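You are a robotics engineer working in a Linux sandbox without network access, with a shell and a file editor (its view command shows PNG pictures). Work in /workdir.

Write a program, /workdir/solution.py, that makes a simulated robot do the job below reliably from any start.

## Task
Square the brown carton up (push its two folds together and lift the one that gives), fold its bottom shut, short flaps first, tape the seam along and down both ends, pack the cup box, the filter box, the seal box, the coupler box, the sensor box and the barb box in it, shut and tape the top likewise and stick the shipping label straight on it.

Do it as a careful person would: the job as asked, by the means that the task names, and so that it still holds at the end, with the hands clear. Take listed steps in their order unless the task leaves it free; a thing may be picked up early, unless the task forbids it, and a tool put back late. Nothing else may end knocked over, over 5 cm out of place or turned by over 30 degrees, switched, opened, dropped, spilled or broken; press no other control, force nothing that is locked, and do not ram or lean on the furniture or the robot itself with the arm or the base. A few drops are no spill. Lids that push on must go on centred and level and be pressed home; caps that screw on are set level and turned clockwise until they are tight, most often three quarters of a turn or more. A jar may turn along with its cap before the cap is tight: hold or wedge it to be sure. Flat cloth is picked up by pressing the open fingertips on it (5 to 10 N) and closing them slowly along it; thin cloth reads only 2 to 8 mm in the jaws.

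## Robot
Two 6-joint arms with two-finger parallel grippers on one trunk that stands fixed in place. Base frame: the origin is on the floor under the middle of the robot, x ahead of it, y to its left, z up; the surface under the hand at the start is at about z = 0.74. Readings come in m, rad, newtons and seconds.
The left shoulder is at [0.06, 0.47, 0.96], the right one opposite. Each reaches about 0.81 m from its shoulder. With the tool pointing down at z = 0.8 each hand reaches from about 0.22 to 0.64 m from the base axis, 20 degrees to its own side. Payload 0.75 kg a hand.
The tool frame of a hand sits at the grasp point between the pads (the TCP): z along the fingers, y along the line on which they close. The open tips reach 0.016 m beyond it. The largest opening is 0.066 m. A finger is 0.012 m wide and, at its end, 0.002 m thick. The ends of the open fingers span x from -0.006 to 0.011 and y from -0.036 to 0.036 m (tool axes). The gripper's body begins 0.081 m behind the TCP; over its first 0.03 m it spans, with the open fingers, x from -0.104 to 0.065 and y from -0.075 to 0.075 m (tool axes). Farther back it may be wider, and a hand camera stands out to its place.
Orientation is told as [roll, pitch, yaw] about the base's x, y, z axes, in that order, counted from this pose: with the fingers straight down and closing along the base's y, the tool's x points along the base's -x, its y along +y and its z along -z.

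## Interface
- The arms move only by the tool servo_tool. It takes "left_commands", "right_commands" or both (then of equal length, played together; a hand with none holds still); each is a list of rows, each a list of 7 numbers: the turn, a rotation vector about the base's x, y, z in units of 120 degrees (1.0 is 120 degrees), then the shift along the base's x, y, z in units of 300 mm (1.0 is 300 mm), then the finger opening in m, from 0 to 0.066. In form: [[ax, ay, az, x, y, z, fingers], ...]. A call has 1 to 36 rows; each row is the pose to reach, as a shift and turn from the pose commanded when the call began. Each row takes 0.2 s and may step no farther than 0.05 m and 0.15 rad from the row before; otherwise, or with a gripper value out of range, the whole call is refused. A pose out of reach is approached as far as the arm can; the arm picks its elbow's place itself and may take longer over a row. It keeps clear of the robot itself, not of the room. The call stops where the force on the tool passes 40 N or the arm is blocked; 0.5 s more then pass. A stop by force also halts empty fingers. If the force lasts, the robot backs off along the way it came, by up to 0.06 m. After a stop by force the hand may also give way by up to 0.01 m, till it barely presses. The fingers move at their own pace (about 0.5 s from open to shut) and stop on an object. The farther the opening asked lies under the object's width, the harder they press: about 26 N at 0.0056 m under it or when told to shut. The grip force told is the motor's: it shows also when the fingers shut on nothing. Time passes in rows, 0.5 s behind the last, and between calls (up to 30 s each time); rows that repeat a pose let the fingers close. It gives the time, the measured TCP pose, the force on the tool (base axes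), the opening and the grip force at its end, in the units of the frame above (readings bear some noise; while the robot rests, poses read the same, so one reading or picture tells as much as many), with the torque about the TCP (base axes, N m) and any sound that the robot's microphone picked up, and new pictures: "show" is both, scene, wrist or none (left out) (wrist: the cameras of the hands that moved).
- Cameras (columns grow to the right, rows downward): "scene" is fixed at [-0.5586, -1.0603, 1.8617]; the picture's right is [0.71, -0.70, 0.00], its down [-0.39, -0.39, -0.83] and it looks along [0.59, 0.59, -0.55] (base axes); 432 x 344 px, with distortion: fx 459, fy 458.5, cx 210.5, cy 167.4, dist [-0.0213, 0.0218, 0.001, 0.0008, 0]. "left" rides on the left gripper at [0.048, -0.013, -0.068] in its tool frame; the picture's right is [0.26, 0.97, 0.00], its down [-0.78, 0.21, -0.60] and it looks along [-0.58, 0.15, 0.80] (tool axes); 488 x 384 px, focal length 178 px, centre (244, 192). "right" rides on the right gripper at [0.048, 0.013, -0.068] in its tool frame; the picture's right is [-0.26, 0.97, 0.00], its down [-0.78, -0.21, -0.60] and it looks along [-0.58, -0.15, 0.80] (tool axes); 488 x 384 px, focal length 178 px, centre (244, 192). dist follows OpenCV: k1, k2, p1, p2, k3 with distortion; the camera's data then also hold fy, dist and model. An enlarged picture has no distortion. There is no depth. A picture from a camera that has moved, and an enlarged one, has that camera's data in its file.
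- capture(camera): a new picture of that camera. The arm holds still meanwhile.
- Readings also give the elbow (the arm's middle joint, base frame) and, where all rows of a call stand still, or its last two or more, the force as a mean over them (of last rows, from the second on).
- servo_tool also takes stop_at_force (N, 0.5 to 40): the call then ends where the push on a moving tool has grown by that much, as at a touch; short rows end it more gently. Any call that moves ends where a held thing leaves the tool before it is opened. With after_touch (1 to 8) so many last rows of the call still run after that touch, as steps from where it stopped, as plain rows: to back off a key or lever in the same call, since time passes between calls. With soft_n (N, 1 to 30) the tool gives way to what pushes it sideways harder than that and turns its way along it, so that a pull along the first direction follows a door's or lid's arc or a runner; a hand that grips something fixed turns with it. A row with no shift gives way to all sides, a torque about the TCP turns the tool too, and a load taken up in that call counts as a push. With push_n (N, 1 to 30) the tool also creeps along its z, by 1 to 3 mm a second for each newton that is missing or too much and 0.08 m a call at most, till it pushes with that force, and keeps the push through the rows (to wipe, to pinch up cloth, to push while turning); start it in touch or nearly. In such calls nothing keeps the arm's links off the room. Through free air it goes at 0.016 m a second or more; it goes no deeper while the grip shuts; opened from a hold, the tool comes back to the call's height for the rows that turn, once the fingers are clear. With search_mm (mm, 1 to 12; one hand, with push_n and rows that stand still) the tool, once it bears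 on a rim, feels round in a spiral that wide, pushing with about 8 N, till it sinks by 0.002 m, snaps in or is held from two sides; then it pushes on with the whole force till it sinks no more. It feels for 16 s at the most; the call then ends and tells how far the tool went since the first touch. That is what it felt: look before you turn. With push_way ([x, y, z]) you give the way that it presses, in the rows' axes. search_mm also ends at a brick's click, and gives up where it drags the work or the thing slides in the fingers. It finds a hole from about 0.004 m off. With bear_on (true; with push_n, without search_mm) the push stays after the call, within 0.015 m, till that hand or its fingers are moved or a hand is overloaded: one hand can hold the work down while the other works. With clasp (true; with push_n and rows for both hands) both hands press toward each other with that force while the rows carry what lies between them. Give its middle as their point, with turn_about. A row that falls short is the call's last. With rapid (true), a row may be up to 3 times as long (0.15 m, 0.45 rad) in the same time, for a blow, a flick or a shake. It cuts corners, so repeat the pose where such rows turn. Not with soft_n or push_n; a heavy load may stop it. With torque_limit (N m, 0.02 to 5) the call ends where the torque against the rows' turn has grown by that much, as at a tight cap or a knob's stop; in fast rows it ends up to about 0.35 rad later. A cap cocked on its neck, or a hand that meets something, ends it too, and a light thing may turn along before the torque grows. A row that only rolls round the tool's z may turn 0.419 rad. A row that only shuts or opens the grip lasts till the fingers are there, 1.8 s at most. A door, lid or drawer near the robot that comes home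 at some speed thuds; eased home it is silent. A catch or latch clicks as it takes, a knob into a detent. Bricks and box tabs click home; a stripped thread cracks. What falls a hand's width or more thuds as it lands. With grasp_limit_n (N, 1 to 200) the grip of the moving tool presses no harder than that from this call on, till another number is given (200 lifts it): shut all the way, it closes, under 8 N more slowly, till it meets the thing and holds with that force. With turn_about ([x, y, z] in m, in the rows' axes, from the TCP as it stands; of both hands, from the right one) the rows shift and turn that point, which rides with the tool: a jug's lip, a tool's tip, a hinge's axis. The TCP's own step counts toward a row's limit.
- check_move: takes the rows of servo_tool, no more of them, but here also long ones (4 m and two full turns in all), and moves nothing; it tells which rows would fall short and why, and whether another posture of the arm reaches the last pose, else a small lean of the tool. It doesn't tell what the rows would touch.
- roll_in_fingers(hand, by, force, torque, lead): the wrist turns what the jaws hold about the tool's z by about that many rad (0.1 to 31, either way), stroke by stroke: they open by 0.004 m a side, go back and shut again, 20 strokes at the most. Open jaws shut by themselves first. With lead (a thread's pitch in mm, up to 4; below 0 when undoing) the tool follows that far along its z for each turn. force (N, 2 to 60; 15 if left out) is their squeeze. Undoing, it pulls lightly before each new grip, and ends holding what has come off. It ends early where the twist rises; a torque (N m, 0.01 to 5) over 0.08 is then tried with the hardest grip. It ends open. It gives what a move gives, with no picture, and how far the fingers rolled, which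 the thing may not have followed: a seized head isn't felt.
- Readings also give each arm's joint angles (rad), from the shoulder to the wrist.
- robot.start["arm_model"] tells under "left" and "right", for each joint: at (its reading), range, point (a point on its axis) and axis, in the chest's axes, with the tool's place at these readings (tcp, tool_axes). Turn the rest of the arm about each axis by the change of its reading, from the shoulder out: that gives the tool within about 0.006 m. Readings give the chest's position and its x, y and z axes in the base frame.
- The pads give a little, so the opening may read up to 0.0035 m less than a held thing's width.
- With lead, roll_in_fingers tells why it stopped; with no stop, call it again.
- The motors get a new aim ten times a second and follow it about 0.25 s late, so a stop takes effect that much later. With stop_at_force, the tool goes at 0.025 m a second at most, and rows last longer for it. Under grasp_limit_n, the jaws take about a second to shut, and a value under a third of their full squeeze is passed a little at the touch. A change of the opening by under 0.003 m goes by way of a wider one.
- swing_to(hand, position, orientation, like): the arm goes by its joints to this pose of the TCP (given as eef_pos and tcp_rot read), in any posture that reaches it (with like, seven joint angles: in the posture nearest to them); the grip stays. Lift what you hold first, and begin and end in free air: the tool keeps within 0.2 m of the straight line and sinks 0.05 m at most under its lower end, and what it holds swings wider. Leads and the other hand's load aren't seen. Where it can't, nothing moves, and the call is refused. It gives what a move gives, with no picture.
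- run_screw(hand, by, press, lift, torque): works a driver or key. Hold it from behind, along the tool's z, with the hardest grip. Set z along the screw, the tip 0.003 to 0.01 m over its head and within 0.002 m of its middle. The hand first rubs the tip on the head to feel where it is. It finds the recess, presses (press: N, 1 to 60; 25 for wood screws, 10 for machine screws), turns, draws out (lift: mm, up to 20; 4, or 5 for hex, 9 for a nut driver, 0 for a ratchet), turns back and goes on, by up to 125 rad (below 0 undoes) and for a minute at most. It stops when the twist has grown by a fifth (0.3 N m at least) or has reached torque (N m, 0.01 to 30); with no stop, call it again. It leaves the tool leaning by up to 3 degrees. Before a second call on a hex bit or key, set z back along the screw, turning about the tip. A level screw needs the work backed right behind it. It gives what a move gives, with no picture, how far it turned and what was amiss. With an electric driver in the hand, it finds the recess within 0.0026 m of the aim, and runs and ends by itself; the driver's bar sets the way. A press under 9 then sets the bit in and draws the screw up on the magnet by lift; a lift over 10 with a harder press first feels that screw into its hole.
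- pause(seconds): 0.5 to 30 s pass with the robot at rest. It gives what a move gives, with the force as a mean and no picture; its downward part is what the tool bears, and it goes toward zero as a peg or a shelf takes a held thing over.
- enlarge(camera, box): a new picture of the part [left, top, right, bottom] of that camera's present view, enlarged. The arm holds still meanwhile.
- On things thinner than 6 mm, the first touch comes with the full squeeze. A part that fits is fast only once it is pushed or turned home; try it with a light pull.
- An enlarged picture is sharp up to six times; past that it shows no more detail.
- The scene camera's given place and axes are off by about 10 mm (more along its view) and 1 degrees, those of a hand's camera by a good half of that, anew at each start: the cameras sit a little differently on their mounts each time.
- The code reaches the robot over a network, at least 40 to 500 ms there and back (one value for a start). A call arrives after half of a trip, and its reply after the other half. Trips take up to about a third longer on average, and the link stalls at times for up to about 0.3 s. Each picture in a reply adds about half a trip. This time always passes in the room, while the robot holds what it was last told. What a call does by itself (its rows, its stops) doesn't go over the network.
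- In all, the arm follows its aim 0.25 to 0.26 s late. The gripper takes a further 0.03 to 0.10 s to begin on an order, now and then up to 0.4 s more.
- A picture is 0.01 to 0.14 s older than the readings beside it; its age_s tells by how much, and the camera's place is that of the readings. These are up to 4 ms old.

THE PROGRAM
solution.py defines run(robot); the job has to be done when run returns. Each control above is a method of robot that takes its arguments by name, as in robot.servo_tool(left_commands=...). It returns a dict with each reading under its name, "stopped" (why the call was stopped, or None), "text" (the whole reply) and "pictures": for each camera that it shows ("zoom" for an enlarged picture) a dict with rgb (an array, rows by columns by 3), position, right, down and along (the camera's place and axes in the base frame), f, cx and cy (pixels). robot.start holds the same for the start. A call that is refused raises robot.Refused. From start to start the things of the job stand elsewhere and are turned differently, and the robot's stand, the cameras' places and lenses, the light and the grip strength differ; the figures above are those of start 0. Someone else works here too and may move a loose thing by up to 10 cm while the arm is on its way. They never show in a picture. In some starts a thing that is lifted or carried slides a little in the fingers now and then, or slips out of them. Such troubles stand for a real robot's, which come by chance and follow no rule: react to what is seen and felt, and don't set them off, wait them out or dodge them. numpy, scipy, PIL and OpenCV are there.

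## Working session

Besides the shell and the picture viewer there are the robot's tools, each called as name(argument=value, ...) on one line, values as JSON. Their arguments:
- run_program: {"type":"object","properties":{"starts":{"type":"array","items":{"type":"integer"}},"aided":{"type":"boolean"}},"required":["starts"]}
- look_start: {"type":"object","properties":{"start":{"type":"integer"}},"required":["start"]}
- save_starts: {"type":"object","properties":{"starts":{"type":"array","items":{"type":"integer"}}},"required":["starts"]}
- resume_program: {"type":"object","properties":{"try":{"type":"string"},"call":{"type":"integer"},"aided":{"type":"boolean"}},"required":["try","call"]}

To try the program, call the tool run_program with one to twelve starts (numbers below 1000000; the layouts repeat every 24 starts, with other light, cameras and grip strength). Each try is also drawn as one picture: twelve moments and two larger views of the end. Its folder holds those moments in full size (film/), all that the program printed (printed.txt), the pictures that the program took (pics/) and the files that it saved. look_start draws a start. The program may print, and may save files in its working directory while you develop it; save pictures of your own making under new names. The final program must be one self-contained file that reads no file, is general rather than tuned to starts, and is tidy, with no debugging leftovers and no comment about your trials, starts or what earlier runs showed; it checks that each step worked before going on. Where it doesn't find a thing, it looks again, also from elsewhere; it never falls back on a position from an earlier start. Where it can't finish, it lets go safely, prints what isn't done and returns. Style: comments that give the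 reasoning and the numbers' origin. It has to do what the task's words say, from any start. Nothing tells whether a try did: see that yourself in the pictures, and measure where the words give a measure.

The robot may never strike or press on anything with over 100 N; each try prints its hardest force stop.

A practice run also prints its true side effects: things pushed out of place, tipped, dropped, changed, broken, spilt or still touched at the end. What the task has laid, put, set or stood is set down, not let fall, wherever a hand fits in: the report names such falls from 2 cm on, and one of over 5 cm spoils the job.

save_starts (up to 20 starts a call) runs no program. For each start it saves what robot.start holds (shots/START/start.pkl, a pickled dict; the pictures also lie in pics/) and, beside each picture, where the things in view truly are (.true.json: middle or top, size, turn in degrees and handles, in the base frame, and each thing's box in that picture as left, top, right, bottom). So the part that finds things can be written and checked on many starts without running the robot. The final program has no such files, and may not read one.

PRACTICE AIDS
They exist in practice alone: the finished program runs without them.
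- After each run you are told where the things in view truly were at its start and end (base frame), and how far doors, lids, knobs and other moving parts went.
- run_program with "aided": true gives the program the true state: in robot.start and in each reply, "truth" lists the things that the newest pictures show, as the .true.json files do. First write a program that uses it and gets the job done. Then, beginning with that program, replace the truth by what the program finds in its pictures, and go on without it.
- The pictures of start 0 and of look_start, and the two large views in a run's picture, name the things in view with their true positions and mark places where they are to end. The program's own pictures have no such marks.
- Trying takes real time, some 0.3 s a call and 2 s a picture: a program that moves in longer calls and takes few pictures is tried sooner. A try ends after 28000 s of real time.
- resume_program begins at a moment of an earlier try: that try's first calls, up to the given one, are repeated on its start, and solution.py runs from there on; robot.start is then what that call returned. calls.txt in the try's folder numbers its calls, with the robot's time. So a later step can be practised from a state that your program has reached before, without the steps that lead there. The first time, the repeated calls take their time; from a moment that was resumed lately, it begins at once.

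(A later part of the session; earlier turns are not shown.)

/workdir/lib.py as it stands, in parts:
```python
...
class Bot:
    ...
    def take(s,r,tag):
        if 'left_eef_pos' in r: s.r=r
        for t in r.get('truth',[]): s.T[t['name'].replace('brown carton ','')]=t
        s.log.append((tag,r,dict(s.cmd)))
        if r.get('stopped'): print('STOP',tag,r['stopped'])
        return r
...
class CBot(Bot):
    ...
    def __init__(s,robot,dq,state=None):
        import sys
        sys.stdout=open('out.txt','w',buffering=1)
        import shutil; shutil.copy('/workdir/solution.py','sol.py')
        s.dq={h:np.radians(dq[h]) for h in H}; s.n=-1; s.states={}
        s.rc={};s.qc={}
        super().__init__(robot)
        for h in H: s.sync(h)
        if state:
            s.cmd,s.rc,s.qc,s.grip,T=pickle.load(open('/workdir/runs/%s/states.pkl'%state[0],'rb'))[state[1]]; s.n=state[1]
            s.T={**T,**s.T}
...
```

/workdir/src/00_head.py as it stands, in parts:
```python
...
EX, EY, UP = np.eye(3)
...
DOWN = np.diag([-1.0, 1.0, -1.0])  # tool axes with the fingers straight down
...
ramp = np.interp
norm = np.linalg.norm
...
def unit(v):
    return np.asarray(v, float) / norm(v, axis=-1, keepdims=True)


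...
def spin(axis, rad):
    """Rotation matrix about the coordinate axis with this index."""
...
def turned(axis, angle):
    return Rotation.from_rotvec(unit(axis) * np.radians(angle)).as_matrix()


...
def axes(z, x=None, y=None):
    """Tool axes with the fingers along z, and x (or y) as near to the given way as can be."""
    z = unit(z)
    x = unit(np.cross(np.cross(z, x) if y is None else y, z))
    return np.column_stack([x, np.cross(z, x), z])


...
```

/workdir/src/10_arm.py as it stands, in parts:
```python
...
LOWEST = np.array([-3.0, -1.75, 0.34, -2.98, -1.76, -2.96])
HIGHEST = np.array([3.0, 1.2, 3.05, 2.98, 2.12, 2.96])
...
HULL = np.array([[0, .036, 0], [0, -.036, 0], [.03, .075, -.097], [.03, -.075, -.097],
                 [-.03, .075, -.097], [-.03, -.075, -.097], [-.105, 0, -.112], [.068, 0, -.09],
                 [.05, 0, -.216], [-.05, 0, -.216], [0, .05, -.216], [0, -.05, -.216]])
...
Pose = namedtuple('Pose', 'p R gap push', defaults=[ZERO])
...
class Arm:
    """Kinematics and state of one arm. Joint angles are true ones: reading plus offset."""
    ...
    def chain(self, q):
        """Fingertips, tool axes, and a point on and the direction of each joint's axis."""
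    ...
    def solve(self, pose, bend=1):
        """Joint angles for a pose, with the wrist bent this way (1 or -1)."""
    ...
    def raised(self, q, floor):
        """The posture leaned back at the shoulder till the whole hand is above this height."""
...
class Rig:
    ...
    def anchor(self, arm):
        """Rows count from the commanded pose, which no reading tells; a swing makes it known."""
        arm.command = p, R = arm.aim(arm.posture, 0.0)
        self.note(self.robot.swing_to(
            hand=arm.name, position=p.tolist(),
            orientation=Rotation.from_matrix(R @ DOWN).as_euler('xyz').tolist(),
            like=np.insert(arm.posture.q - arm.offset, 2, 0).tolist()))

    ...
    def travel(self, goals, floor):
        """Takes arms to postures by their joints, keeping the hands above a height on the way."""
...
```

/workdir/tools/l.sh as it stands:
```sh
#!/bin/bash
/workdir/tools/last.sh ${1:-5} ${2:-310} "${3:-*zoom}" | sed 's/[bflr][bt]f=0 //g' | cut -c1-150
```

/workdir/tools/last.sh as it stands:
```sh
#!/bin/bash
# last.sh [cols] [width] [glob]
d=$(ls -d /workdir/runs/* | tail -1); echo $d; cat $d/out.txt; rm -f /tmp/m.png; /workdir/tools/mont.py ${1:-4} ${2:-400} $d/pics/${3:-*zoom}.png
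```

```bash
cd /workdir; cat > tools/design.py <<'E'
exec(open('/workdir/src/00_head.py').read()+open('/workdir/src/10_arm.py').read())
import pickle
np.set_printoptions(precision=2,suppress=True,linewidth=200)
rng=np.random.default_rng(1)
V,X=pickle.load(open('/workdir/runs/006_start20/ba.pkl','rb'))
arms=[Arm('left'),Arm('right')]; cam={};mask={}
for a in arms:
    W=[v for v in V if v['h']==a.name]; v=W[0]; p,R=a.chain(np.delete(v['r'][a.name+'_joint angles'],2))[:2]
    cam[a]=(R.T@(v['c']-p),R.T@v['R']); mask[a]=cv2.dilate((np.percentile([v['im'].mean(2) for v in W],80,axis=0)<60).astype(np.uint8),np.ones((15,15)))==0
# generic scene: poster, boxes, label
u,v=np.meshgrid(np.linspace(-.12,.26,6),np.linspace(0,1,4)); X=np.c_[.72+.14*v.ravel(),u.ravel(),.77+.22*v.ravel()]; N=np.tile(unit([-.22,0,.14]),(len(X),1))
X2=np.array([[.5,.35,.78],[.55,.45,.78],[.45,.42,.78],[.47,-.46,.815],[.44,-.48,.815],[.45,-.28,.79],[.42,.05,.745]]); X=np.r_[X,X2]; N=np.r_[N,np.tile(UP,(len(X2),1))]
def campose(a,q,x):
    p,R=a.chain(q+x[:6])[:2]; return p+R@(cam[a][0]+x[6:9]),R@Rotation.from_rotvec(x[9:]).as_matrix()@cam[a][1]
def proj(a,q,x,X):
    c,R=campose(a,q,x); y=(X-c)@R; return 178.5*y[:,:2]/y[:,2:]+[244,192],y[:,2],c
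def ok(q,floor=.90):
    a=arms[1]; p,R=a.chain(q)[:2]; h=p+HULL@R.T
    return h[:,1].max()<-.06 and h[:,2].min()>floor and h[:,0].max()<.60 and h[:,0].min()>.17 and h[:,1].min()>-.72
def info(q):
    H=np.zeros((24+3*len(X),)*2); cnt=[]
    for k,a in enumerate(arms):
        uv,z,c=proj(a,q,np.zeros(12),X); i=np.clip(uv.astype(int),0,[487,383])
        vis=(z>.05)&(abs(uv-[244,192])<[225,175]).all(1)&mask[a][i[:,1],i[:,0]]&((unit(c-X)*N).sum(1)>.55)&(norm(c-X,axis=1)<.62); cnt.append(vis.sum())
        J=np.zeros((len(X),2,len(H)))
        for j in range(12): J[:,:,12*k+j]=(proj(a,q,np.eye(12)[j]*1e-5,X)[0]-uv)*1e5
        for j in range(3): J[np.arange(len(X)),:,24+3*np.arange(len(X))+j]=(proj(a,q,np.zeros(12),X+np.eye(3)[j]*1e-5)[0]-uv)*1e5
        J=J[vis].reshape(-1,len(H))/.6; H+=J.T@J
    return H,min(cnt)
a=arms[1]; C=[]
while len(C)<500:
    p=rng.uniform([.25,-.55,.92],[.58,-.08,1.25]); t=np.array([.76,-.0,.86])+rng.normal(0,[.12,.15,.1]); R=axes(t-p,rng.normal(size=3))@spin(1,rng.uniform(0,.7))
    q=a.solve(Pose(p,R,0),rng.choice([1,-1])).round(1)
    if ok(q) and (q>LOWEST+.15).all() and (q<HIGHEST-.15).all():
        H,n=info(q)
        if n>=9: C.append((q,H))
# what counts: where a seen thing is put relative to where either hand gets
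G=[]
for i in range(40):
    k,m=rng.integers(2,size=2); A,B=arms[k],arms[m]; t=rng.uniform([.35,-.1,.75],[.5,.1,.92])
    q=A.solve(Pose(t,axes([rng.uniform(0,1),-A.side*rng.uniform(0,2),-1],-EX),0)); pc=t+[-.08,B.side*.15,.2]; qc=B.solve(Pose(pc,axes(t-pc,-EX),0))
    def f(x):
        c0,R0=campose(B,qc,np.zeros(12)); c,R=campose(B,qc,x[12*m:12*m+12]); w=R@R0.T@(t-c0); s=c+w*(t[2]-c[2])/w[2]
        return A.chain(q+x[12*k:12*k+6])[0]-s
    G.append(np.array([(f(np.eye(24)[j]*1e-5)-f(np.zeros(24)))*1e5 for j in range(24)]).T)
G=np.concatenate(G); GG=G.T@G/40
H0=np.diag(np.r_[np.tile([30,80,80,25,25,25]+[250]*3+[200]*3,2),np.ones(3*len(X))]**2)
cost=lambda H:np.sqrt((np.linalg.inv(H)[:24,:24]*GG).sum())*1e3
S=[]
for n in range(16):
    H=H0+sum(C[i][1] for i in S); c=[cost(H+h) if i not in S else 1e9 for i,(q,h) in enumerate(C)]; S.append(int(np.argmin(c))); print(n+1,'%.2f'%min(c),C[S[-1]][0],a.chain(C[S[-1]][0])[0])
pickle.dump([C[i][0] for i in S],open('/tmp/S.pkl','wb'))
E
python3 tools/design.py
```

```text
1 22.11 [ 0.7  0.   2.  -0.5  0.2  1.5] [ 0.46 -0.16  1.01]
2 7.61 [-0.3  0.3  2.   1.5  1.2  0.4] [ 0.52 -0.4   0.97]
3 3.71 [ 1.1  0.   1.7  2.5 -1.1 -2.7] [ 0.36 -0.13  1.06]
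4 2.00 [ 0.2  0.3  1.6 -2.  -0.9 -2.4] [ 0.55 -0.21  1.02]
5 1.46 [ 0.9  0.2  2.1 -1.7  0.9 -0.8] [ 0.48 -0.22  0.97]
6 1.17 [ 0.7  0.6  0.9  2.5 -1.4  1. ] [ 0.58 -0.2   1.03]
7 0.94 [0.6 0.4 1.7 2.8 0.3 0.2] [ 0.58 -0.09  1.01]
8 0.82 [ 0.7  0.4  1.4  2.7 -0.4 -1.4] [ 0.57 -0.08  1.03]
9 0.76 [-0.3  0.2  2.  -1.8 -1.1  1.7] [ 0.51 -0.41  0.97]
10 0.70 [ 0.4  0.4  1.5 -2.  -0.9  1.4] [ 0.52 -0.11  1.01]
11 0.66 [ 0.6  0.4  1.8 -0.4 -0.3  2.5] [ 0.55 -0.1   0.96]
12 0.62 [ 1.1 -0.1  2.2 -1.7  1.   0.3] [ 0.4  -0.19  1.07]
13 0.59 [ 1.  -0.1  2.1  1.7 -0.4  1.2] [ 0.39 -0.11  1.05]
14 0.56 [-0.3  0.2  2.1  1.8  1.1  0.9] [ 0.54 -0.42  1.01]
15 0.54 [ 0.7  0.3  1.7 -0.9  0.4  1.3] [ 0.54 -0.15  0.97]
16 0.52 [-0.2  0.2  2.1  1.7  1.1 -0.9] [ 0.52 -0.37  1.  ]
```

```bash
cd /workdir; cat > tools/order.py <<'E'
exec(open('/workdir/src/00_head.py').read()+open('/workdir/src/10_arm.py').read())
import pickle
np.set_printoptions(precision=2,suppress=True,linewidth=200)
a=Arm('right'); S=pickle.load(open('/tmp/S.pkl','rb'))[:13]
for p,pitch in (((.36,-.18,1.1),0),((.42,-.38,1.08),15)):
    S.append(a.solve(Pose(np.array(p),turned(EY,-pitch)@DOWN,0)).round(1))
n=len(S); D=np.zeros((n,n))
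for i in range(n):
  for j in range(i):
    w=0
    for q in np.linspace(S[i],S[j],25):
        p,R=a.chain(a.raised(q,.9))[:2]; h=p+HULL@R.T
        w=max(w,h[:,1].max()+.05,(h[:,0]-ramp(h[:,2],[.9,1.05],[.62,.68])).max(),.15-h[:,0].min())
    D[i,j]=D[j,i]=abs(S[i]-S[j]).max()+300*w
rng=np.random.default_rng(0); best=None
for r in range(200):
    o=[n-2]+list(rng.permutation(n-2))+[n-1]; c=lambda o:D[o[:-1],o[1:]].sum(); imp=True
    while imp:
        imp=False
        for i in range(1,n-1):
            for j in range(i+1,n-1):
                o2=o[:i]+o[i:j+1][::-1]+o[j+1:]
                if c(o2)<c(o)-1e-9: o=o2; imp=True
    if best is None or c(o)<c(best): best=o
print(c(best),D[best[:-1],best[1:]]); print([S[i].tolist() for i in best])
for s in range(0,24,2):
    d=pickle.load(open('/workdir/shots/%d/start.pkl'%s,'rb')); print(d['left_eef_pos'],d['right_eef_pos'])
E
python3 tools/order.py
```

```text
25.099999999999998 [1.5 1.8 1.6 1.7 1.2 2.1 1.4 0.7 1.5 1.2 1.1 1.8 4.5 3. ]
[[0.8, 0.2, 1.1, -0.0, 1.8, 0.8], [-0.3, 0.3, 2.0, 1.5, 1.2, 0.4], [0.7, 0.4, 1.4, 2.7, -0.4, -1.4], [0.6, 0.4, 1.7, 2.8, 0.3, 0.2], [0.7, 0.6, 0.9, 2.5, -1.4, 1.0], [1.0, -0.1, 2.1, 1.7, -0.4, 1.2], [0.6, 0.4, 1.8, -0.4, -0.3, 2.5], [-0.3, 0.2, 2.0, -1.8, -1.1, 1.7], [0.4, 0.4, 1.5, -2.0, -0.9, 1.4], [0.7, 0.0, 2.0, -0.5, 0.2, 1.5], [1.1, -0.1, 2.2, -1.7, 1.0, 0.3], [0.9, 0.2, 2.1, -1.7, 0.9, -0.8], [0.2, 0.3, 1.6, -2.0, -0.9, -2.4], [1.1, 0.0, 1.7, 2.5, -1.1, -2.7], [0.3, -0.1, 1.6, -0.1, 1.4, 0.3]]
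[0.293, 0.4128, 1.0517] [0.2863, 0.0051, 0.9465]
[0.3319, 0.349, 1.0349] [0.2864, 0.0014, 0.9466]
[0.3538, 0.3497, 1.0607] [0.2854, -0.029, 0.9474]
[0.3091, 0.4579, 0.9778] [0.2846, 0.0254, 0.946]
[0.2892, 0.4262, 0.9773] [0.2818, 0.0508, 0.9457]
[0.3496, 0.4598, 0.9728] [0.2848, 0.0298, 0.983]
[0.3361, 0.4297, 0.9732] [0.2858, 0.0082, 0.9461]
[0.3411, 0.3199, 1.014] [0.2858, 0.0198, 0.946]
[0.2953, 0.4031, 1.0312] [0.2817, 0.0465, 0.9451]
[0.3627, 0.4331, 1.0756] [0.2832, 0.0399, 0.946]
[0.4038, 0.3857, 1.0725] [0.2873, -0.0191, 1.0339]
[0.3228, 0.3397, 1.0569] [0.2868, 0.0008, 0.9961]
```

```bash
cd /workdir; mkdir -p dev; cat > tools/build.sh <<'E'
#!/bin/bash
cd /workdir
if [ "$1" = final ]; then cat src/*.py > solution.py; else cat src/*.py dev/dev.py ${1:-dev/run.py} > solution.py; fi
python3 -c "import ast;ast.parse(open('solution.py').read())"
E
chmod +x tools/build.sh
cat > dev/dev.py <<'E'
# ================= development layer
import sys,os,pickle,shutil,time,json
np.set_printoptions(precision=3,suppress=True,linewidth=200)
class Spy:
    """wraps the robot: counts calls, keeps the truth"""
    def __init__(s,robot,n=0):
        s.r=robot; s.n=n; s.T={}; s.start=robot.start; s.Refused=robot.Refused; s.take(robot.start)
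        s.real=sys.stdout; sys.stdout=open('out.txt','w',buffering=1); shutil.copy('/workdir/solution.py','sol.py')
    def take(s,r):
        for t in r.get('truth',[]): s.T[t['name'].replace('brown carton ','')]=t
        if 't' in r: s.last=r
        ex=[l for l in r['text'].split('\n') if l and not l.startswith(('left','right','chest','t:','taken')) and 'times;' not in l]
        if ex: print('  [%d]'%s.n,ex)
        return r
    def __getattr__(s,k):
        def f(**kw):
            s.n+=1; return s.take(getattr(s.r,k)(**kw))
        return f
E
cat > dev/collect.py <<'E'
def run(robot):
    robot=Spy(robot); rig=Rig(robot); log=[]
    for a in rig.arms: rig.anchor(a)
    S=[[0.8, 0.2, 1.1, -0.0, 1.8, 0.8], [-0.3, 0.3, 2.0, 1.5, 1.2, 0.4], [0.7, 0.4, 1.4, 2.7, -0.4, -1.4], [0.6, 0.4, 1.7, 2.8, 0.3, 0.2], [0.7, 0.6, 0.9, 2.5, -1.4, 1.0], [1.0, -0.1, 2.1, 1.7, -0.4, 1.2], [0.6, 0.4, 1.8, -0.4, -0.3, 2.5], [-0.3, 0.2, 2.0, -1.8, -1.1, 1.7], [0.4, 0.4, 1.5, -2.0, -0.9, 1.4], [0.7, 0.0, 2.0, -0.5, 0.2, 1.5], [1.1, -0.1, 2.2, -1.7, 1.0, 0.3], [0.9, 0.2, 2.1, -1.7, 0.9, -0.8], [0.2, 0.3, 1.6, -2.0, -0.9, -2.4], [1.1, 0.0, 1.7, 2.5, -1.1, -2.7], [0.3, -0.1, 1.6, -0.1, 1.4, 0.3]]
    def snap(arms,tag):
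        for a in arms:
            e=a.reading-a.posture.q
            if abs(e).max()>.012: print(tag,a.name,a.posture.q,e)
            r=robot.capture(camera=a.name); log.append(dict(h=a.name,q=a.reading,gap=a.gap,tag=tag,**r['pictures'][a.name]))
    for q in S:
        rig.travel({a:Posture(np.array(q),WIDE) for a in rig.arms},.9); snap(rig.arms,'cal')
    T=robot.T
    def above(a,c,h):
        c=np.array(c); z=unit(unit((c-a.shoulder)*[1,1,0])*.35-UP); P=Pose(c-h*z,axes(z,-EX),WIDE); return Posture(a.solve(P),WIDE)
    L,R=rig.arms
    for (l,hl),(r,hr) in ((('brown carton',.25),('brown carton',.3)),(('parts board',.22),('red tape gun',.2)),(('seal box',.12),('shipping label',.13))):
        rig.travel({L:above(L,np.array(T[l]['centre'])+[0,.05*(l==r),0],hl),R:above(R,np.array(T[r]['centre'])-[0,.12*(l==r),0],hr)},.9); snap([L],l); snap([R],r)
    pickle.dump((log,T,robot.start),open('data.pkl','wb')); print('t',robot.last['t'])
E
tools/build.sh dev/collect.py
```

```text
(no output)
```

run_program(starts=[20], aided=true)

```text
start 20: the program ran to its end; ended at 105 s after 58 calls; force stops 0; side effects: none; picture: runs/043_start20/film.png
truly, at the start (base frame, m): brown carton middle [0.409, 0.059, 0.742], turned -74.0 degrees; cup box middle [0.599, 0.407, 0.765], turned 135.0 degrees; brown carton inside top [0.369, 0.047, 0.823], turned -74.0 degrees; filter box middle [0.535, 0.478, 0.765], turned 128.0 degrees; seal box middle [0.539, 0.354, 0.765], turned 130.0 degrees; coupler box middle [0.475, 0.425, 0.765], turned 137.0 degrees; sensor box middle [0.479, 0.3, 0.765], turned 136.0 degrees; barb box middle [0.416, 0.372, 0.765], turned 129.0 degrees; shipping label middle [0.409, -0.455, 0.815], turned -89.0 degrees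; brown carton front bottom flap middle [0.324, 0.034, 0.742], turned to 0.0 degrees (shut 90.0, open 0.0); brown carton left bottom flap middle [0.319, 0.064, 0.748], turned to 0.0 degrees (shut 90.0, open 0.0); brown carton back bottom flap middle [0.369, -0.119, 0.751], turned to 0.0 degrees (shut 90.0, open 0.0); brown carton left wall middle [0.401, 0.088, 0.748], turned to 2.0 degrees (shut 90.0, open 0.0); brown carton back wall middle [0.454, -0.094, 0.751], turned to 178.0 degrees (shut 90.0, open 0.0); parts board middle [0.513, 0.395, 0.744], turned 132.0 degrees; brown carton left top flap middle [0.482, 0.112, 0.748], turned to 0.0 degrees (shut 90.0, open 0.0)
truly, at the end (base frame, m): cup box middle [0.599, 0.407, 0.765], turned 135.0 degrees; brown carton inside top [0.369, 0.047, 0.823], turned -74.0 degrees; filter box middle [0.535, 0.478, 0.765], turned 128.0 degrees; seal box middle [0.539, 0.354, 0.765], turned 130.0 degrees; coupler box middle [0.475, 0.425, 0.765], turned 137.0 degrees; sensor box middle [0.479, 0.3, 0.765], turned 136.0 degrees; barb box middle [0.416, 0.372, 0.765], turned 129.0 degrees; shipping label middle [0.409, -0.455, 0.815], turned -89.0 degrees; parts board middle [0.513, 0.395, 0.744], turned 132.0 degrees; label feeder middle [0.435, -0.455, 0.777], turned -89.0 degrees; red tape gun middle [0.438, -0.277, 0.769], turned 9.0 degrees; brown carton left top flap middle [0.482, 0.112, 0.748], turned to 0.0 degrees (shut 90.0, open 0.0); brown carton front top flap middle [0.495, 0.084, 0.742], turned to 0.0 degrees (shut 90.0, open 0.0); brown carton left wall middle [0.401, 0.088, 0.748], turned to 2.0 degrees (shut 90.0, open 0.0); brown carton right bottom flap middle [0.381, -0.147, 0.745], turned to -0.0 degrees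 (shut 90.0, open 0.0); brown carton left bottom flap middle [0.319, 0.064, 0.748], turned to 0.0 degrees (shut 90.0, open 0.0)
truly, parts that move: brown carton front bottom flap turns from 90 (shut) to 0 (open) degrees: 0 at the start, 0 to 0 on the way, 0 at the end; brown carton left bottom flap turns from 90 (shut) to 0 (open) degrees: 0 at the start, 0 to 0 on the way, 0 at the end; brown carton back bottom flap turns from 90 (shut) to 0 (open) degrees: 0 at the start, 0 to 0 on the way, 0 at the end; brown carton left wall turns from 90 (shut) to 0 (open) degrees: 2 at the start, 2 to 2 on the way, 2 at the end; brown carton back wall turns from 90 (shut) to 0 (open) degrees: 178 at the start, 178 to 178 on the way, 178 at the end; brown carton left top flap turns from 90 (shut) to 0 (open) degrees: 0 at the start, 0 to 0 on the way, 0 at the end; brown carton front top flap turns from 90 (shut) to 0 (open) degrees: 0 at the start, 0 to 0 on the way, 0 at the end; brown carton back top flap turns from 90 (shut) to 0 (open) degrees: 0 at the start, 0 to 0 on the way, 0 at the end
```

```bash
cd /workdir; tools/l.sh 8 240 '*t'
```

```text
/workdir/runs/043_start20
cal left [ 0.7  0.4  1.4  2.7 -0.4 -1.4] [ 0.005  0.005 -0.009  0.009 -0.007 -0.015]
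cal left [0.6 0.4 1.7 2.8 0.3 0.2] [-0.003  0.003 -0.002 -0.009  0.007  0.013]
cal left [ 0.7  0.6  0.9  2.5 -1.4  1. ] [ 0.     0.009 -0.019 -0.002 -0.005 -0.005]
cal left [ 1.  -0.1  2.1  1.7 -0.4  1.2] [-0.002  0.004 -0.002 -0.012  0.002  0.008]
cal left [ 0.6  0.4  1.8 -0.4 -0.3  2.5] [-0.001  0.003  0.001  0.014 -0.004 -0.011]
cal left [ 0.7  0.   2.  -0.5  0.2  1.5] [ 0.003  0.003 -0.005  0.037  0.002 -0.034]
cal right [ 0.7  0.   2.  -0.5  0.2  1.5] [ 0.     0.005  0.    -0.036 -0.005  0.043]
cal left [ 0.3 -0.1  1.6 -0.1  1.4  0.3] [-0.003  0.006 -0.013  0.004  0.008 -0.005]
t 104.4
```

View /tmp/m.png

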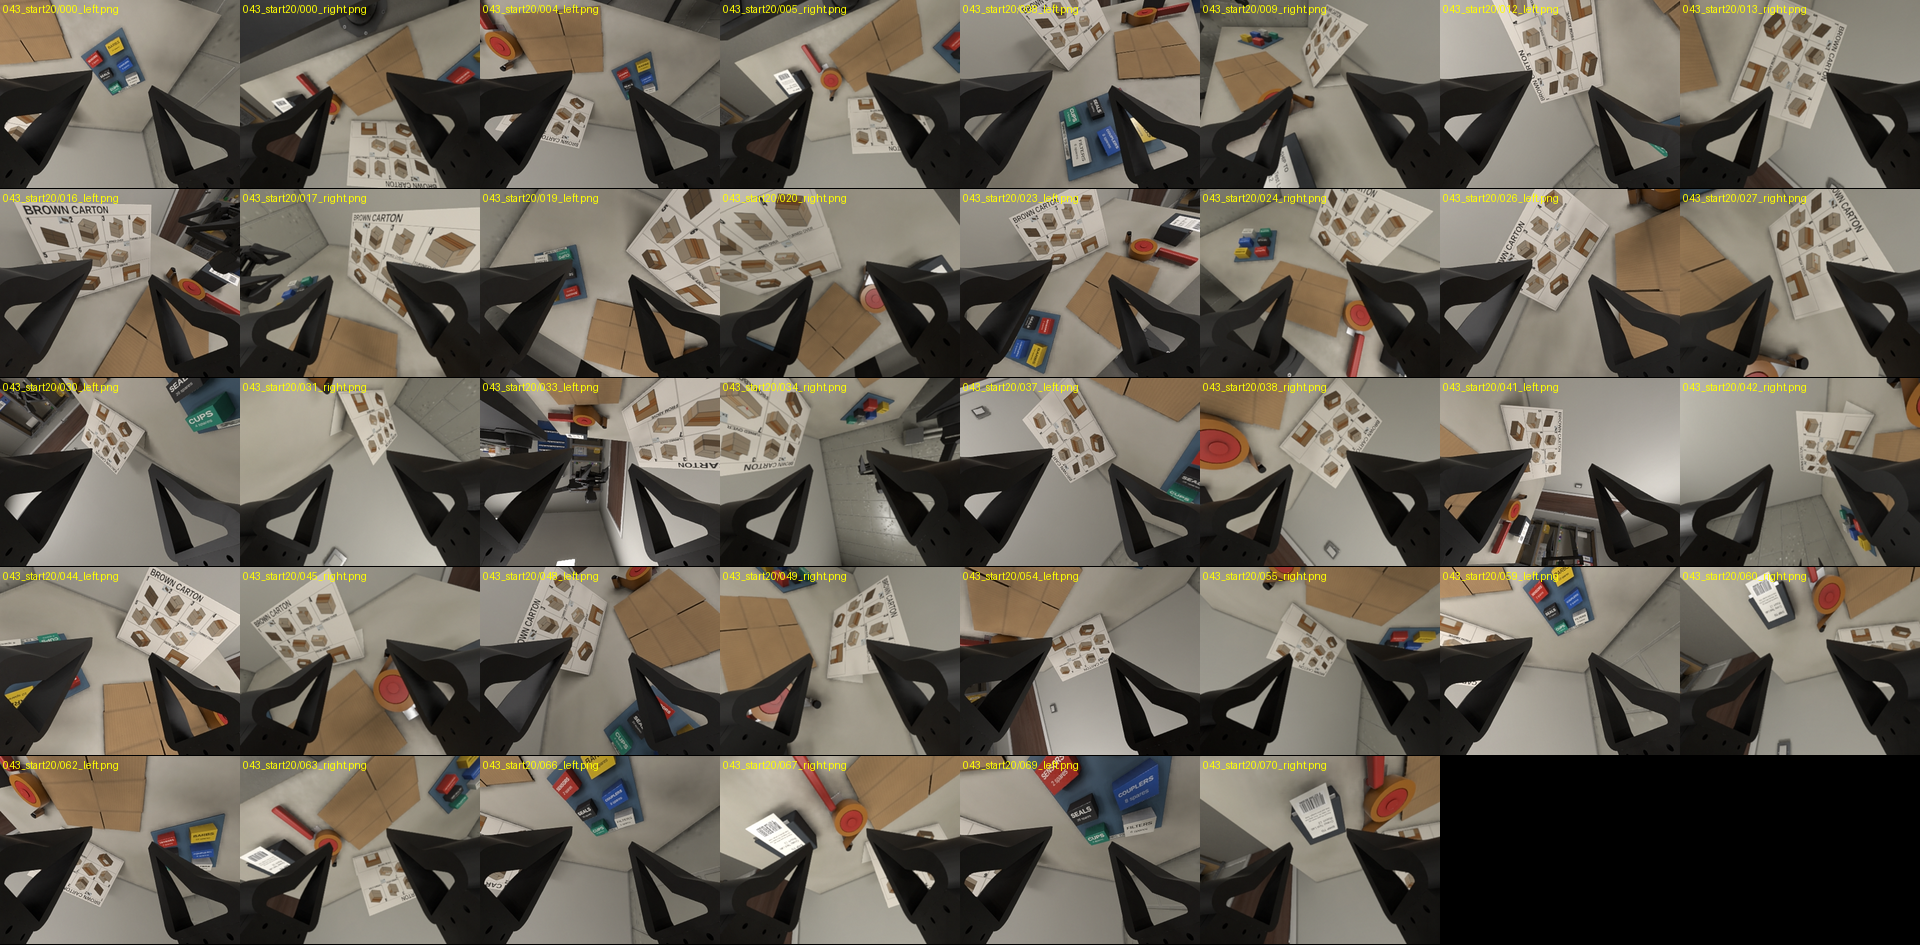

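run_program(starts=[2,5,23,13,19,21,11,12,15,8,7], aided=true)

```text
start 2: the program ran to its end; ended at 106 s after 58 calls; force stops 0; side effects: none; picture: runs/044_start2/film.png
truly, at the start (base frame, m): brown carton middle [0.478, 0.139, 0.742], turned -95.0 degrees; cup box middle [0.477, 0.472, 0.765], turned -56.0 degrees; brown carton inside top [0.436, 0.143, 0.823], turned -95.0 degrees; filter box middle [0.527, 0.39, 0.765], turned -63.0 degrees; seal box middle [0.545, 0.513, 0.765], turned -61.0 degrees; coupler box middle [0.595, 0.431, 0.765], turned -54.0 degrees; sensor box middle [0.613, 0.555, 0.765], turned -55.0 degrees; barb box middle [0.663, 0.473, 0.765], turned -62.0 degrees; shipping label middle [0.542, -0.483, 0.815], turned -72.0 degrees; brown carton back bottom flap middle [0.376, -0.012, 0.751], turned to 0.0 degrees (shut 90.0, open 0.0); brown carton back wall middle [0.464, -0.02, 0.751], turned to 178.0 degrees (shut 90.0, open 0.0); brown carton front bottom flap middle [0.39, 0.147, 0.742], turned to 0.0 degrees (shut 90.0, open 0.0); brown carton left bottom flap middle [0.396, 0.177, 0.748], turned to 0.0 degrees (shut 90.0, open 0.0); brown carton left wall middle [0.481, 0.169, 0.748], turned to 2.0 degrees (shut 90.0, open 0.0); brown carton back top flap middle [0.552, -0.028, 0.751], turned to 0.0 degrees (shut 90.0, open 0.0); brown carton front top flap middle [0.567, 0.132, 0.742], turned to 0.0 degrees (shut 90.0, open 0.0)
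truly, at the end (base frame, m): cup box middle [0.477, 0.472, 0.765], turned -56.0 degrees; brown carton inside top [0.436, 0.143, 0.823], turned -95.0 degrees; filter box middle [0.527, 0.39, 0.765], turned -63.0 degrees; seal box middle [0.545, 0.513, 0.765], turned -61.0 degrees; coupler box middle [0.595, 0.431, 0.765], turned -54.0 degrees; sensor box middle [0.613, 0.555, 0.765], turned -55.0 degrees; barb box middle [0.663, 0.473, 0.765], turned -62.0 degrees; shipping label middle [0.542, -0.483, 0.815], turned -72.0 degrees; parts board middle [0.563, 0.468, 0.744], turned -59.0 degrees; label feeder middle [0.567, -0.475, 0.777], turned -72.0 degrees; red tape gun middle [0.54, -0.263, 0.769], turned 9.0 degrees; brown carton left wall middle [0.481, 0.169, 0.748], turned to 2.0 degrees (shut 90.0, open 0.0); brown carton left bottom flap middle [0.396, 0.177, 0.748], turned to 0.0 degrees (shut 90.0, open 0.0); brown carton left top flap middle [0.565, 0.162, 0.748], turned to 0.0 degrees (shut 90.0, open 0.0); brown carton front bottom flap middle [0.39, 0.147, 0.742], turned to 0.0 degrees (shut 90.0, open 0.0); brown carton front top flap middle [0.567, 0.132, 0.742], turned to 0.0 degrees (shut 90.0, open 0.0)
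truly, parts that move: brown carton back bottom flap turns from 90 (shut) to 0 (open) degrees: 0 at the start, 0 to 0 on the way, 0 at the end; brown carton back wall turns from 90 (shut) to 0 (open) degrees: 178 at the start, 178 to 178 on the way, 178 at the end; brown carton front bottom flap turns from 90 (shut) to 0 (open) degrees: 0 at the start, 0 to 0 on the way, 0 at the end; brown carton left bottom flap turns from 90 (shut) to 0 (open) degrees: 0 at the start, 0 to 0 on the way, 0 at the end; brown carton left wall turns from 90 (shut) to 0 (open) degrees: 2 at the start, 2 to 2 on the way, 2 at the end; brown carton back top flap turns from 90 (shut) to 0 (open) degrees: 0 at the start, 0 to 0 on the way, 0 at the end; brown carton front top flap turns from 90 (shut) to 0 (open) degrees: 0 at the start, 0 to 0 on the way, 0 at the end; brown carton left top flap turns from 90 (shut) to 0 (open) degrees: 0 at the start, 0 to 0 on the way, 0 at the end

start 5: the program ran to its end; ended at 133 s after 58 calls; force stops 0; side effects: none; picture: runs/044_start5/film.png
truly, at the start (base frame, m): brown carton middle [0.48, 0.001, 0.742], turned -78.0 degrees; cup box middle [0.47, 0.356, 0.765], turned -111.0 degrees; brown carton inside top [0.439, -0.008, 0.823], turned -78.0 degrees; filter box middle [0.431, 0.268, 0.765], turned -118.0 degrees; seal box middle [0.543, 0.324, 0.765], turned -116.0 degrees; coupler box middle [0.504, 0.236, 0.765], turned -109.0 degrees; sensor box middle [0.616, 0.291, 0.765], turned -110.0 degrees; barb box middle [0.577, 0.203, 0.765], turned -117.0 degrees; shipping label middle [0.511, -0.578, 0.815], turned -77.0 degrees; parts board middle [0.516, 0.283, 0.744], turned -114.0 degrees; brown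 carton front bottom flap middle [0.394, -0.018, 0.742], turned to 0.0 degrees (shut 90.0, open 0.0); brown carton left bottom flap middle [0.391, 0.013, 0.748], turned to 0.0 degrees (shut 90.0, open 0.0); brown carton back bottom flap middle [0.428, -0.174, 0.751], turned to 0.0 degrees (shut 90.0, open 0.0); brown carton left wall middle [0.474, 0.031, 0.748], turned to 2.0 degrees (shut 90.0, open 0.0); brown carton back wall middle [0.515, -0.155, 0.751], turned to 178.0 degrees (shut 90.0, open 0.0); brown carton left top flap middle [0.557, 0.049, 0.748], turned to 0.0 degrees (shut 90.0, open 0.0)
truly, at the end (base frame, m): cup box middle [0.47, 0.356, 0.765], turned -111.0 degrees; brown carton inside top [0.439, -0.008, 0.823], turned -78.0 degrees; filter box middle [0.431, 0.268, 0.765], turned -118.0 degrees; seal box middle [0.543, 0.324, 0.765], turned -116.0 degrees; coupler box middle [0.504, 0.236, 0.765], turned -109.0 degrees; sensor box middle [0.616, 0.291, 0.765], turned -110.0 degrees; barb box middle [0.577, 0.203, 0.765], turned -117.0 degrees; shipping label middle [0.511, -0.578, 0.815], turned -77.0 degrees; parts board middle [0.516, 0.283, 0.744], turned -114.0 degrees; label feeder middle [0.537, -0.572, 0.777], turned -77.0 degrees; red tape gun middle [0.553, -0.402, 0.769], turned -4.0 degrees; brown carton left top flap middle [0.557, 0.049, 0.748], turned to 0.0 degrees (shut 90.0, open 0.0); brown carton left wall middle [0.474, 0.031, 0.748], turned to 2.0 degrees (shut 90.0, open 0.0); brown carton front top flap middle [0.567, 0.02, 0.742], turned to 0.0 degrees (shut 90.0, open 0.0); brown carton left bottom flap middle [0.391, 0.013, 0.748], turned to 0.0 degrees (shut 90.0, open 0.0); brown carton front bottom flap middle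 [0.394, -0.018, 0.742], turned to 0.0 degrees (shut 90.0, open 0.0)
truly, parts that move: brown carton front bottom flap turns from 90 (shut) to 0 (open) degrees: 0 at the start, 0 to 0 on the way, 0 at the end; brown carton left bottom flap turns from 90 (shut) to 0 (open) degrees: 0 at the start, 0 to 0 on the way, 0 at the end; brown carton back bottom flap turns from 90 (shut) to 0 (open) degrees: 0 at the start, 0 to 0 on the way, 0 at the end; brown carton left wall turns from 90 (shut) to 0 (open) degrees: 2 at the start, 2 to 2 on the way, 2 at the end; brown carton back wall turns from 90 (shut) to 0 (open) degrees: 178 at the start, 178 to 178 on the way, 178 at the end; brown carton left top flap turns from 90 (shut) to 0 (open) degrees: 0 at the start, 0 to 0 on the way, 0 at the end; brown carton back top flap turns from 90 (shut) to 0 (open) degrees: 0 at the start, 0 to 0 on the way, 0 at the end; brown carton right top flap turns from 90 (shut) to 0 (open) degrees: -0 at the start, -0 to -0 on the way, -0 at the end

start 23: the program ran to its end; ended at 119 s after 58 calls; force stops 0; side effects: none; picture: runs/044_start23/film.png
truly, at the start (base frame, m): brown carton middle [0.529, -0.01, 0.742], turned -90.0 degrees; cup box middle [0.581, 0.357, 0.765], turned -172.0 degrees; brown carton inside top [0.486, -0.01, 0.823], turned -90.0 degrees; filter box middle [0.485, 0.349, 0.765], turned -179.0 degrees; seal box middle [0.588, 0.277, 0.765], turned -177.0 degrees; coupler box middle [0.492, 0.269, 0.765], turned -170.0 degrees; sensor box middle [0.594, 0.197, 0.765], turned -171.0 degrees; barb box middle [0.499, 0.189, 0.765], turned -178.0 degrees; shipping label middle [0.572, -0.53, 0.815], turned -90.0 degrees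; parts board middle [0.539, 0.281, 0.744], turned -175.0 degrees; brown carton back bottom flap middle [0.44, -0.17, 0.751], turned to 0.0 degrees (shut 90.0, open 0.0); brown carton front bottom flap middle [0.44, -0.01, 0.742], turned to 0.0 degrees (shut 90.0, open 0.0); brown carton left bottom flap middle [0.444, 0.02, 0.748], turned to 0.0 degrees (shut 90.0, open 0.0); brown carton back wall middle [0.528, -0.17, 0.751], turned to 178.0 degrees (shut 90.0, open 0.0); brown carton left wall middle [0.528, 0.02, 0.748], turned to 2.0 degrees (shut 90.0, open 0.0); brown carton left top flap middle [0.613, 0.02, 0.748], turned to 0.0 degrees (shut 90.0, open 0.0)
truly, at the end (base frame, m): brown carton middle [0.529, -0.01, 0.742], turned -90.0 degrees; cup box middle [0.581, 0.357, 0.765], turned -172.0 degrees; brown carton inside top [0.486, -0.01, 0.823], turned -90.0 degrees; filter box middle [0.485, 0.349, 0.765], turned -179.0 degrees; seal box middle [0.588, 0.277, 0.765], turned -177.0 degrees; coupler box middle [0.492, 0.269, 0.765], turned -170.0 degrees; sensor box middle [0.594, 0.197, 0.765], turned -171.0 degrees; barb box middle [0.499, 0.189, 0.765], turned -178.0 degrees; shipping label middle [0.572, -0.53, 0.815], turned -90.0 degrees; parts board middle [0.539, 0.281, 0.744], turned -175.0 degrees; label feeder middle [0.598, -0.53, 0.777], turned -90.0 degrees; red tape gun middle [0.558, -0.385, 0.769], turned 5.0 degrees; brown carton left wall middle [0.528, 0.02, 0.748], turned to 2.0 degrees (shut 90.0, open 0.0); brown carton left top flap middle [0.613, 0.02, 0.748], turned to 0.0 degrees (shut 90.0, open 0.0); brown carton left bottom flap middle [0.444, 0.02, 0.748], turned to 0.0 degrees (shut 90.0, open 0.0); brown carton front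 top flap middle [0.617, -0.01, 0.742], turned to 0.0 degrees (shut 90.0, open 0.0)
truly, parts that move: brown carton back bottom flap turns from 90 (shut) to 0 (open) degrees: 0 at the start, 0 to 0 on the way, 0 at the end; brown carton front bottom flap turns from 90 (shut) to 0 (open) degrees: 0 at the start, 0 to 0 on the way, 0 at the end; brown carton left bottom flap turns from 90 (shut) to 0 (open) degrees: 0 at the start, 0 to 0 on the way, 0 at the end; brown carton back wall turns from 90 (shut) to 0 (open) degrees: 178 at the start, 178 to 178 on the way, 178 at the end; brown carton left wall turns from 90 (shut) to 0 (open) degrees: 2 at the start, 2 to 2 on the way, 2 at the end; brown carton left top flap turns from 90 (shut) to 0 (open) degrees: 0 at the start, 0 to 0 on the way, 0 at the end; brown carton back top flap turns from 90 (shut) to 0 (open) degrees: 0 at the start, 0 to 0 on the way, 0 at the end; brown carton right top flap turns from 90 (shut) to 0 (open) degrees: -0 at the start, -0 to -0 on the way, -0 at the end

start 13: the program ran to its end; ended at 115 s after 58 calls; force stops 0; side effects: none; picture: runs/044_start13/film.png
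truly, at the start (base frame, m): brown carton middle [0.409, -0.036, 0.742], turned -65.0 degrees; cup box middle [0.46, 0.257, 0.765], turned -22.0 degrees; brown carton inside top [0.371, -0.054, 0.823], turned -65.0 degrees; filter box middle [0.546, 0.216, 0.765], turned -29.0 degrees; seal box middle [0.494, 0.33, 0.765], turned -27.0 degrees; coupler box middle [0.581, 0.288, 0.765], turned -20.0 degrees; sensor box middle [0.528, 0.402, 0.765], turned -21.0 degrees; barb box middle [0.615, 0.361, 0.765], turned -28.0 degrees; shipping label middle [0.454, -0.542, 0.815], turned -105.0 degrees; parts board middle [0.534, 0.302, 0.744], turned -25.0 degrees; brown carton left bottom flap middle [0.319, -0.045, 0.748], turned to 0.0 degrees (shut 90.0, open 0.0); brown carton front bottom flap middle [0.329, -0.074, 0.742], turned to 0.0 degrees (shut 90.0, open 0.0); brown carton left wall middle [0.396, -0.009, 0.748], turned to 2.0 degrees (shut 90.0, open 0.0); brown carton left top flap middle [0.473, 0.027, 0.748], turned to 0.0 degrees (shut 90.0, open 0.0); brown carton back bottom flap middle [0.397, -0.219, 0.751], turned to 0.0 degrees (shut 90.0, open 0.0); brown carton front top flap middle [0.489, 0.002, 0.742], turned to 0.0 degrees (shut 90.0, open 0.0)
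truly, at the end (base frame, m): cup box middle [0.46, 0.257, 0.765], turned -22.0 degrees; brown carton inside top [0.371, -0.054, 0.823], turned -65.0 degrees; filter box middle [0.546, 0.216, 0.765], turned -29.0 degrees; seal box middle [0.494, 0.33, 0.765], turned -27.0 degrees; coupler box middle [0.581, 0.288, 0.765], turned -20.0 degrees; sensor box middle [0.528, 0.402, 0.765], turned -21.0 degrees; barb box middle [0.615, 0.361, 0.765], turned -28.0 degrees; shipping label middle [0.454, -0.542, 0.815], turned -105.0 degrees; parts board middle [0.534, 0.302, 0.744], turned -25.0 degrees; label feeder middle [0.479, -0.549, 0.777], turned -105.0 degrees; red tape gun middle [0.473, -0.356, 0.769], turned -5.0 degrees; brown carton left top flap middle [0.473, 0.027, 0.748], turned to 0.0 degrees (shut 90.0, open 0.0); brown carton right bottom flap middle [0.414, -0.244, 0.745], turned to -0.0 degrees (shut 90.0, open 0.0); brown carton back bottom flap middle [0.397, -0.219, 0.751], turned to 0.0 degrees (shut 90.0, open 0.0); brown carton front top flap middle [0.489, 0.002, 0.742], turned to 0.0 degrees (shut 90.0, open 0.0); brown carton left wall middle [0.396, -0.009, 0.748], turned to 2.0 degrees (shut 90.0, open 0.0)
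truly, parts that move: brown carton left bottom flap turns from 90 (shut) to 0 (open) degrees: 0 at the start, 0 to 0 on the way, 0 at the end; brown carton front bottom flap turns from 90 (shut) to 0 (open) degrees: 0 at the start, 0 to 0 on the way, 0 at the end; brown carton left wall turns from 90 (shut) to 0 (open) degrees: 2 at the start, 2 to 2 on the way, 2 at the end; brown carton left top flap turns from 90 (shut) to 0 (open) degrees: 0 at the start, 0 to 0 on the way, 0 at the end; brown carton back bottom flap turns from 90 (shut) to 0 (open) degrees: 0 at the start, 0 to 0 on the way, 0 at the end; brown carton front top flap turns from 90 (shut) to 0 (open) degrees: 0 at the start, 0 to 0 on the way, 0 at the end; brown carton back wall turns from 90 (shut) to 0 (open) degrees: 178 at the start, 178 to 178 on the way, 178 at the end; brown carton back top flap turns from 90 (shut) to 0 (open) degrees: 0 at the start, 0 to 0 on the way, 0 at the end

start 19: the program ran to its end; ended at 108 s after 58 calls; force stops 0; side effects: none; picture: runs/044_start19/film.png
truly, at the start (base frame, m): brown carton middle [0.509, 0.18, 0.742], turned -90.0 degrees; cup box middle [0.673, 0.538, 0.765], turned -171.0 degrees; brown carton inside top [0.467, 0.18, 0.823], turned -90.0 degrees; filter box middle [0.577, 0.527, 0.765], turned -178.0 degrees; seal box middle [0.681, 0.458, 0.765], turned -176.0 degrees; coupler box middle [0.586, 0.448, 0.765], turned -169.0 degrees; sensor box middle [0.69, 0.379, 0.765], turned -170.0 degrees; barb box middle [0.595, 0.368, 0.765], turned -177.0 degrees; shipping label middle [0.47, -0.457, 0.815], turned -72.0 degrees; brown carton back bottom flap middle [0.421, 0.02, 0.751], turned to 0.0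 degrees (shut 90.0, open 0.0); brown carton back wall middle [0.51, 0.02, 0.751], turned to 178.0 degrees (shut 90.0, open 0.0); brown carton front bottom flap middle [0.421, 0.18, 0.742], turned to 0.0 degrees (shut 90.0, open 0.0); brown carton left bottom flap middle [0.424, 0.21, 0.748], turned to 0.0 degrees (shut 90.0, open 0.0); parts board middle [0.633, 0.461, 0.744], turned -174.0 degrees; brown carton back top flap middle [0.599, 0.02, 0.751], turned to 0.0 degrees (shut 90.0, open 0.0); brown carton left wall middle [0.509, 0.21, 0.748], turned to 2.0 degrees (shut 90.0, open 0.0)
truly, at the end (base frame, m): cup box middle [0.673, 0.538, 0.765], turned -171.0 degrees; brown carton inside top [0.467, 0.18, 0.823], turned -90.0 degrees; filter box middle [0.577, 0.527, 0.765], turned -178.0 degrees; seal box middle [0.681, 0.458, 0.765], turned -176.0 degrees; coupler box middle [0.586, 0.448, 0.765], turned -169.0 degrees; sensor box middle [0.69, 0.379, 0.765], turned -170.0 degrees; barb box middle [0.595, 0.368, 0.765], turned -177.0 degrees; shipping label middle [0.47, -0.457, 0.815], turned -72.0 degrees; parts board middle [0.633, 0.461, 0.744], turned -174.0 degrees; label feeder middle [0.494, -0.449, 0.777], turned -72.0 degrees; red tape gun middle [0.515, -0.28, 0.769], turned 6.0 degrees; brown carton left top flap middle [0.594, 0.21, 0.748], turned to 0.0 degrees (shut 90.0, open 0.0); brown carton left wall middle [0.509, 0.21, 0.748], turned to 2.0 degrees (shut 90.0, open 0.0); brown carton front top flap middle [0.598, 0.18, 0.742], turned to 0.0 degrees (shut 90.0, open 0.0); brown carton left bottom flap middle [0.424, 0.21, 0.748], turned to 0.0 degrees (shut 90.0, open 0.0); brown carton front bottom flap middle [0.421, 0.18, 0.742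], turned to 0.0 degrees (shut 90.0, open 0.0)
truly, parts that move: brown carton back bottom flap turns from 90 (shut) to 0 (open) degrees: 0 at the start, 0 to 0 on the way, 0 at the end; brown carton back wall turns from 90 (shut) to 0 (open) degrees: 178 at the start, 178 to 178 on the way, 178 at the end; brown carton front bottom flap turns from 90 (shut) to 0 (open) degrees: 0 at the start, 0 to 0 on the way, 0 at the end; brown carton left bottom flap turns from 90 (shut) to 0 (open) degrees: 0 at the start, 0 to 0 on the way, 0 at the end; brown carton back top flap turns from 90 (shut) to 0 (open) degrees: 0 at the start, 0 to 0 on the way, 0 at the end; brown carton left wall turns from 90 (shut) to 0 (open) degrees: 2 at the start, 2 to 2 on the way, 2 at the end; brown carton left top flap turns from 90 (shut) to 0 (open) degrees: 0 at the start, 0 to 0 on the way, 0 at the end; brown carton front top flap turns from 90 (shut) to 0 (open) degrees: 0 at the start, 0 to 0 on the way, 0 at the end

start 21: the program ran to its end; ended at 108 s after 58 calls; force stops 0; side effects: none; picture: runs/044_start21/film.png
truly, at the start (base frame, m): cup box middle [0.311, 0.453, 0.765], turned -90.0 degrees; brown carton inside top [0.409, 0.166, 0.823], turned -116.0 degrees; filter box middle [0.307, 0.358, 0.765], turned -97.0 degrees; seal box middle [0.391, 0.45, 0.765], turned -95.0 degrees; coupler box middle [0.387, 0.354, 0.765], turned -88.0 degrees; sensor box middle [0.471, 0.446, 0.765], turned -89.0 degrees; barb box middle [0.467, 0.35, 0.765], turned -96.0 degrees; shipping label middle [0.48, -0.507, 0.815], turned -78.0 degrees; brown carton back bottom flap middle [0.297, 0.042, 0.751], turned to 0.0 degrees (shut 90.0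, open 0.0); brown carton back wall middle [0.377, 0.004, 0.751], turned to 178.0 degrees (shut 90.0, open 0.0); brown carton back top flap middle [0.458, -0.035, 0.751], turned to 0.0 degrees (shut 90.0, open 0.0); brown carton front bottom flap middle [0.366, 0.186, 0.742], turned to 0.0 degrees (shut 90.0, open 0.0); brown carton left bottom flap middle [0.383, 0.212, 0.748], turned to 0.0 degrees (shut 90.0, open 0.0); parts board middle [0.381, 0.402, 0.744], turned -93.0 degrees; brown carton left wall middle [0.46, 0.175, 0.748], turned to 2.0 degrees (shut 90.0, open 0.0); brown carton front top flap middle [0.527, 0.109, 0.742], turned to 0.0 degrees (shut 90.0, open 0.0)
truly, at the end (base frame, m): brown carton middle [0.447, 0.148, 0.742], turned -116.0 degrees; cup box middle [0.311, 0.453, 0.765], turned -90.0 degrees; brown carton inside top [0.409, 0.166, 0.823], turned -116.0 degrees; filter box middle [0.307, 0.358, 0.765], turned -97.0 degrees; seal box middle [0.391, 0.45, 0.765], turned -95.0 degrees; coupler box middle [0.387, 0.354, 0.765], turned -88.0 degrees; sensor box middle [0.471, 0.446, 0.765], turned -89.0 degrees; barb box middle [0.467, 0.35, 0.765], turned -96.0 degrees; shipping label middle [0.48, -0.507, 0.815], turned -78.0 degrees; parts board middle [0.381, 0.402, 0.744], turned -93.0 degrees; label feeder middle [0.505, -0.501, 0.777], turned -78.0 degrees; red tape gun middle [0.455, -0.304, 0.769], turned -1.0 degrees; brown carton left bottom flap middle [0.383, 0.212, 0.748], turned to 0.0 degrees (shut 90.0, open 0.0); brown carton front bottom flap middle [0.366, 0.186, 0.742], turned to 0.0 degrees (shut 90.0, open 0.0); brown carton left wall middle [0.46, 0.175, 0.748], turned to 2.0 degrees (shut 90.0, open 0.0);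 brown carton left top flap middle [0.536, 0.138, 0.748], turned to 0.0 degrees (shut 90.0, open 0.0)
truly, parts that move: brown carton back bottom flap turns from 90 (shut) to 0 (open) degrees: 0 at the start, 0 to 0 on the way, 0 at the end; brown carton back wall turns from 90 (shut) to 0 (open) degrees: 178 at the start, 178 to 178 on the way, 178 at the end; brown carton back top flap turns from 90 (shut) to 0 (open) degrees: 0 at the start, 0 to 0 on the way, 0 at the end; brown carton front bottom flap turns from 90 (shut) to 0 (open) degrees: 0 at the start, 0 to 0 on the way, 0 at the end; brown carton left bottom flap turns from 90 (shut) to 0 (open) degrees: 0 at the start, 0 to 0 on the way, 0 at the end; brown carton left wall turns from 90 (shut) to 0 (open) degrees: 2 at the start, 2 to 2 on the way, 2 at the end; brown carton front top flap turns from 90 (shut) to 0 (open) degrees: 0 at the start, 0 to 0 on the way, 0 at the end; brown carton left top flap turns from 90 (shut) to 0 (open) degrees: 0 at the start, 0 to 0 on the way, 0 at the end

start 11: the program ran to its end; ended at 117 s after 58 calls; force stops 0; side effects: none; picture: runs/044_start11/film.png
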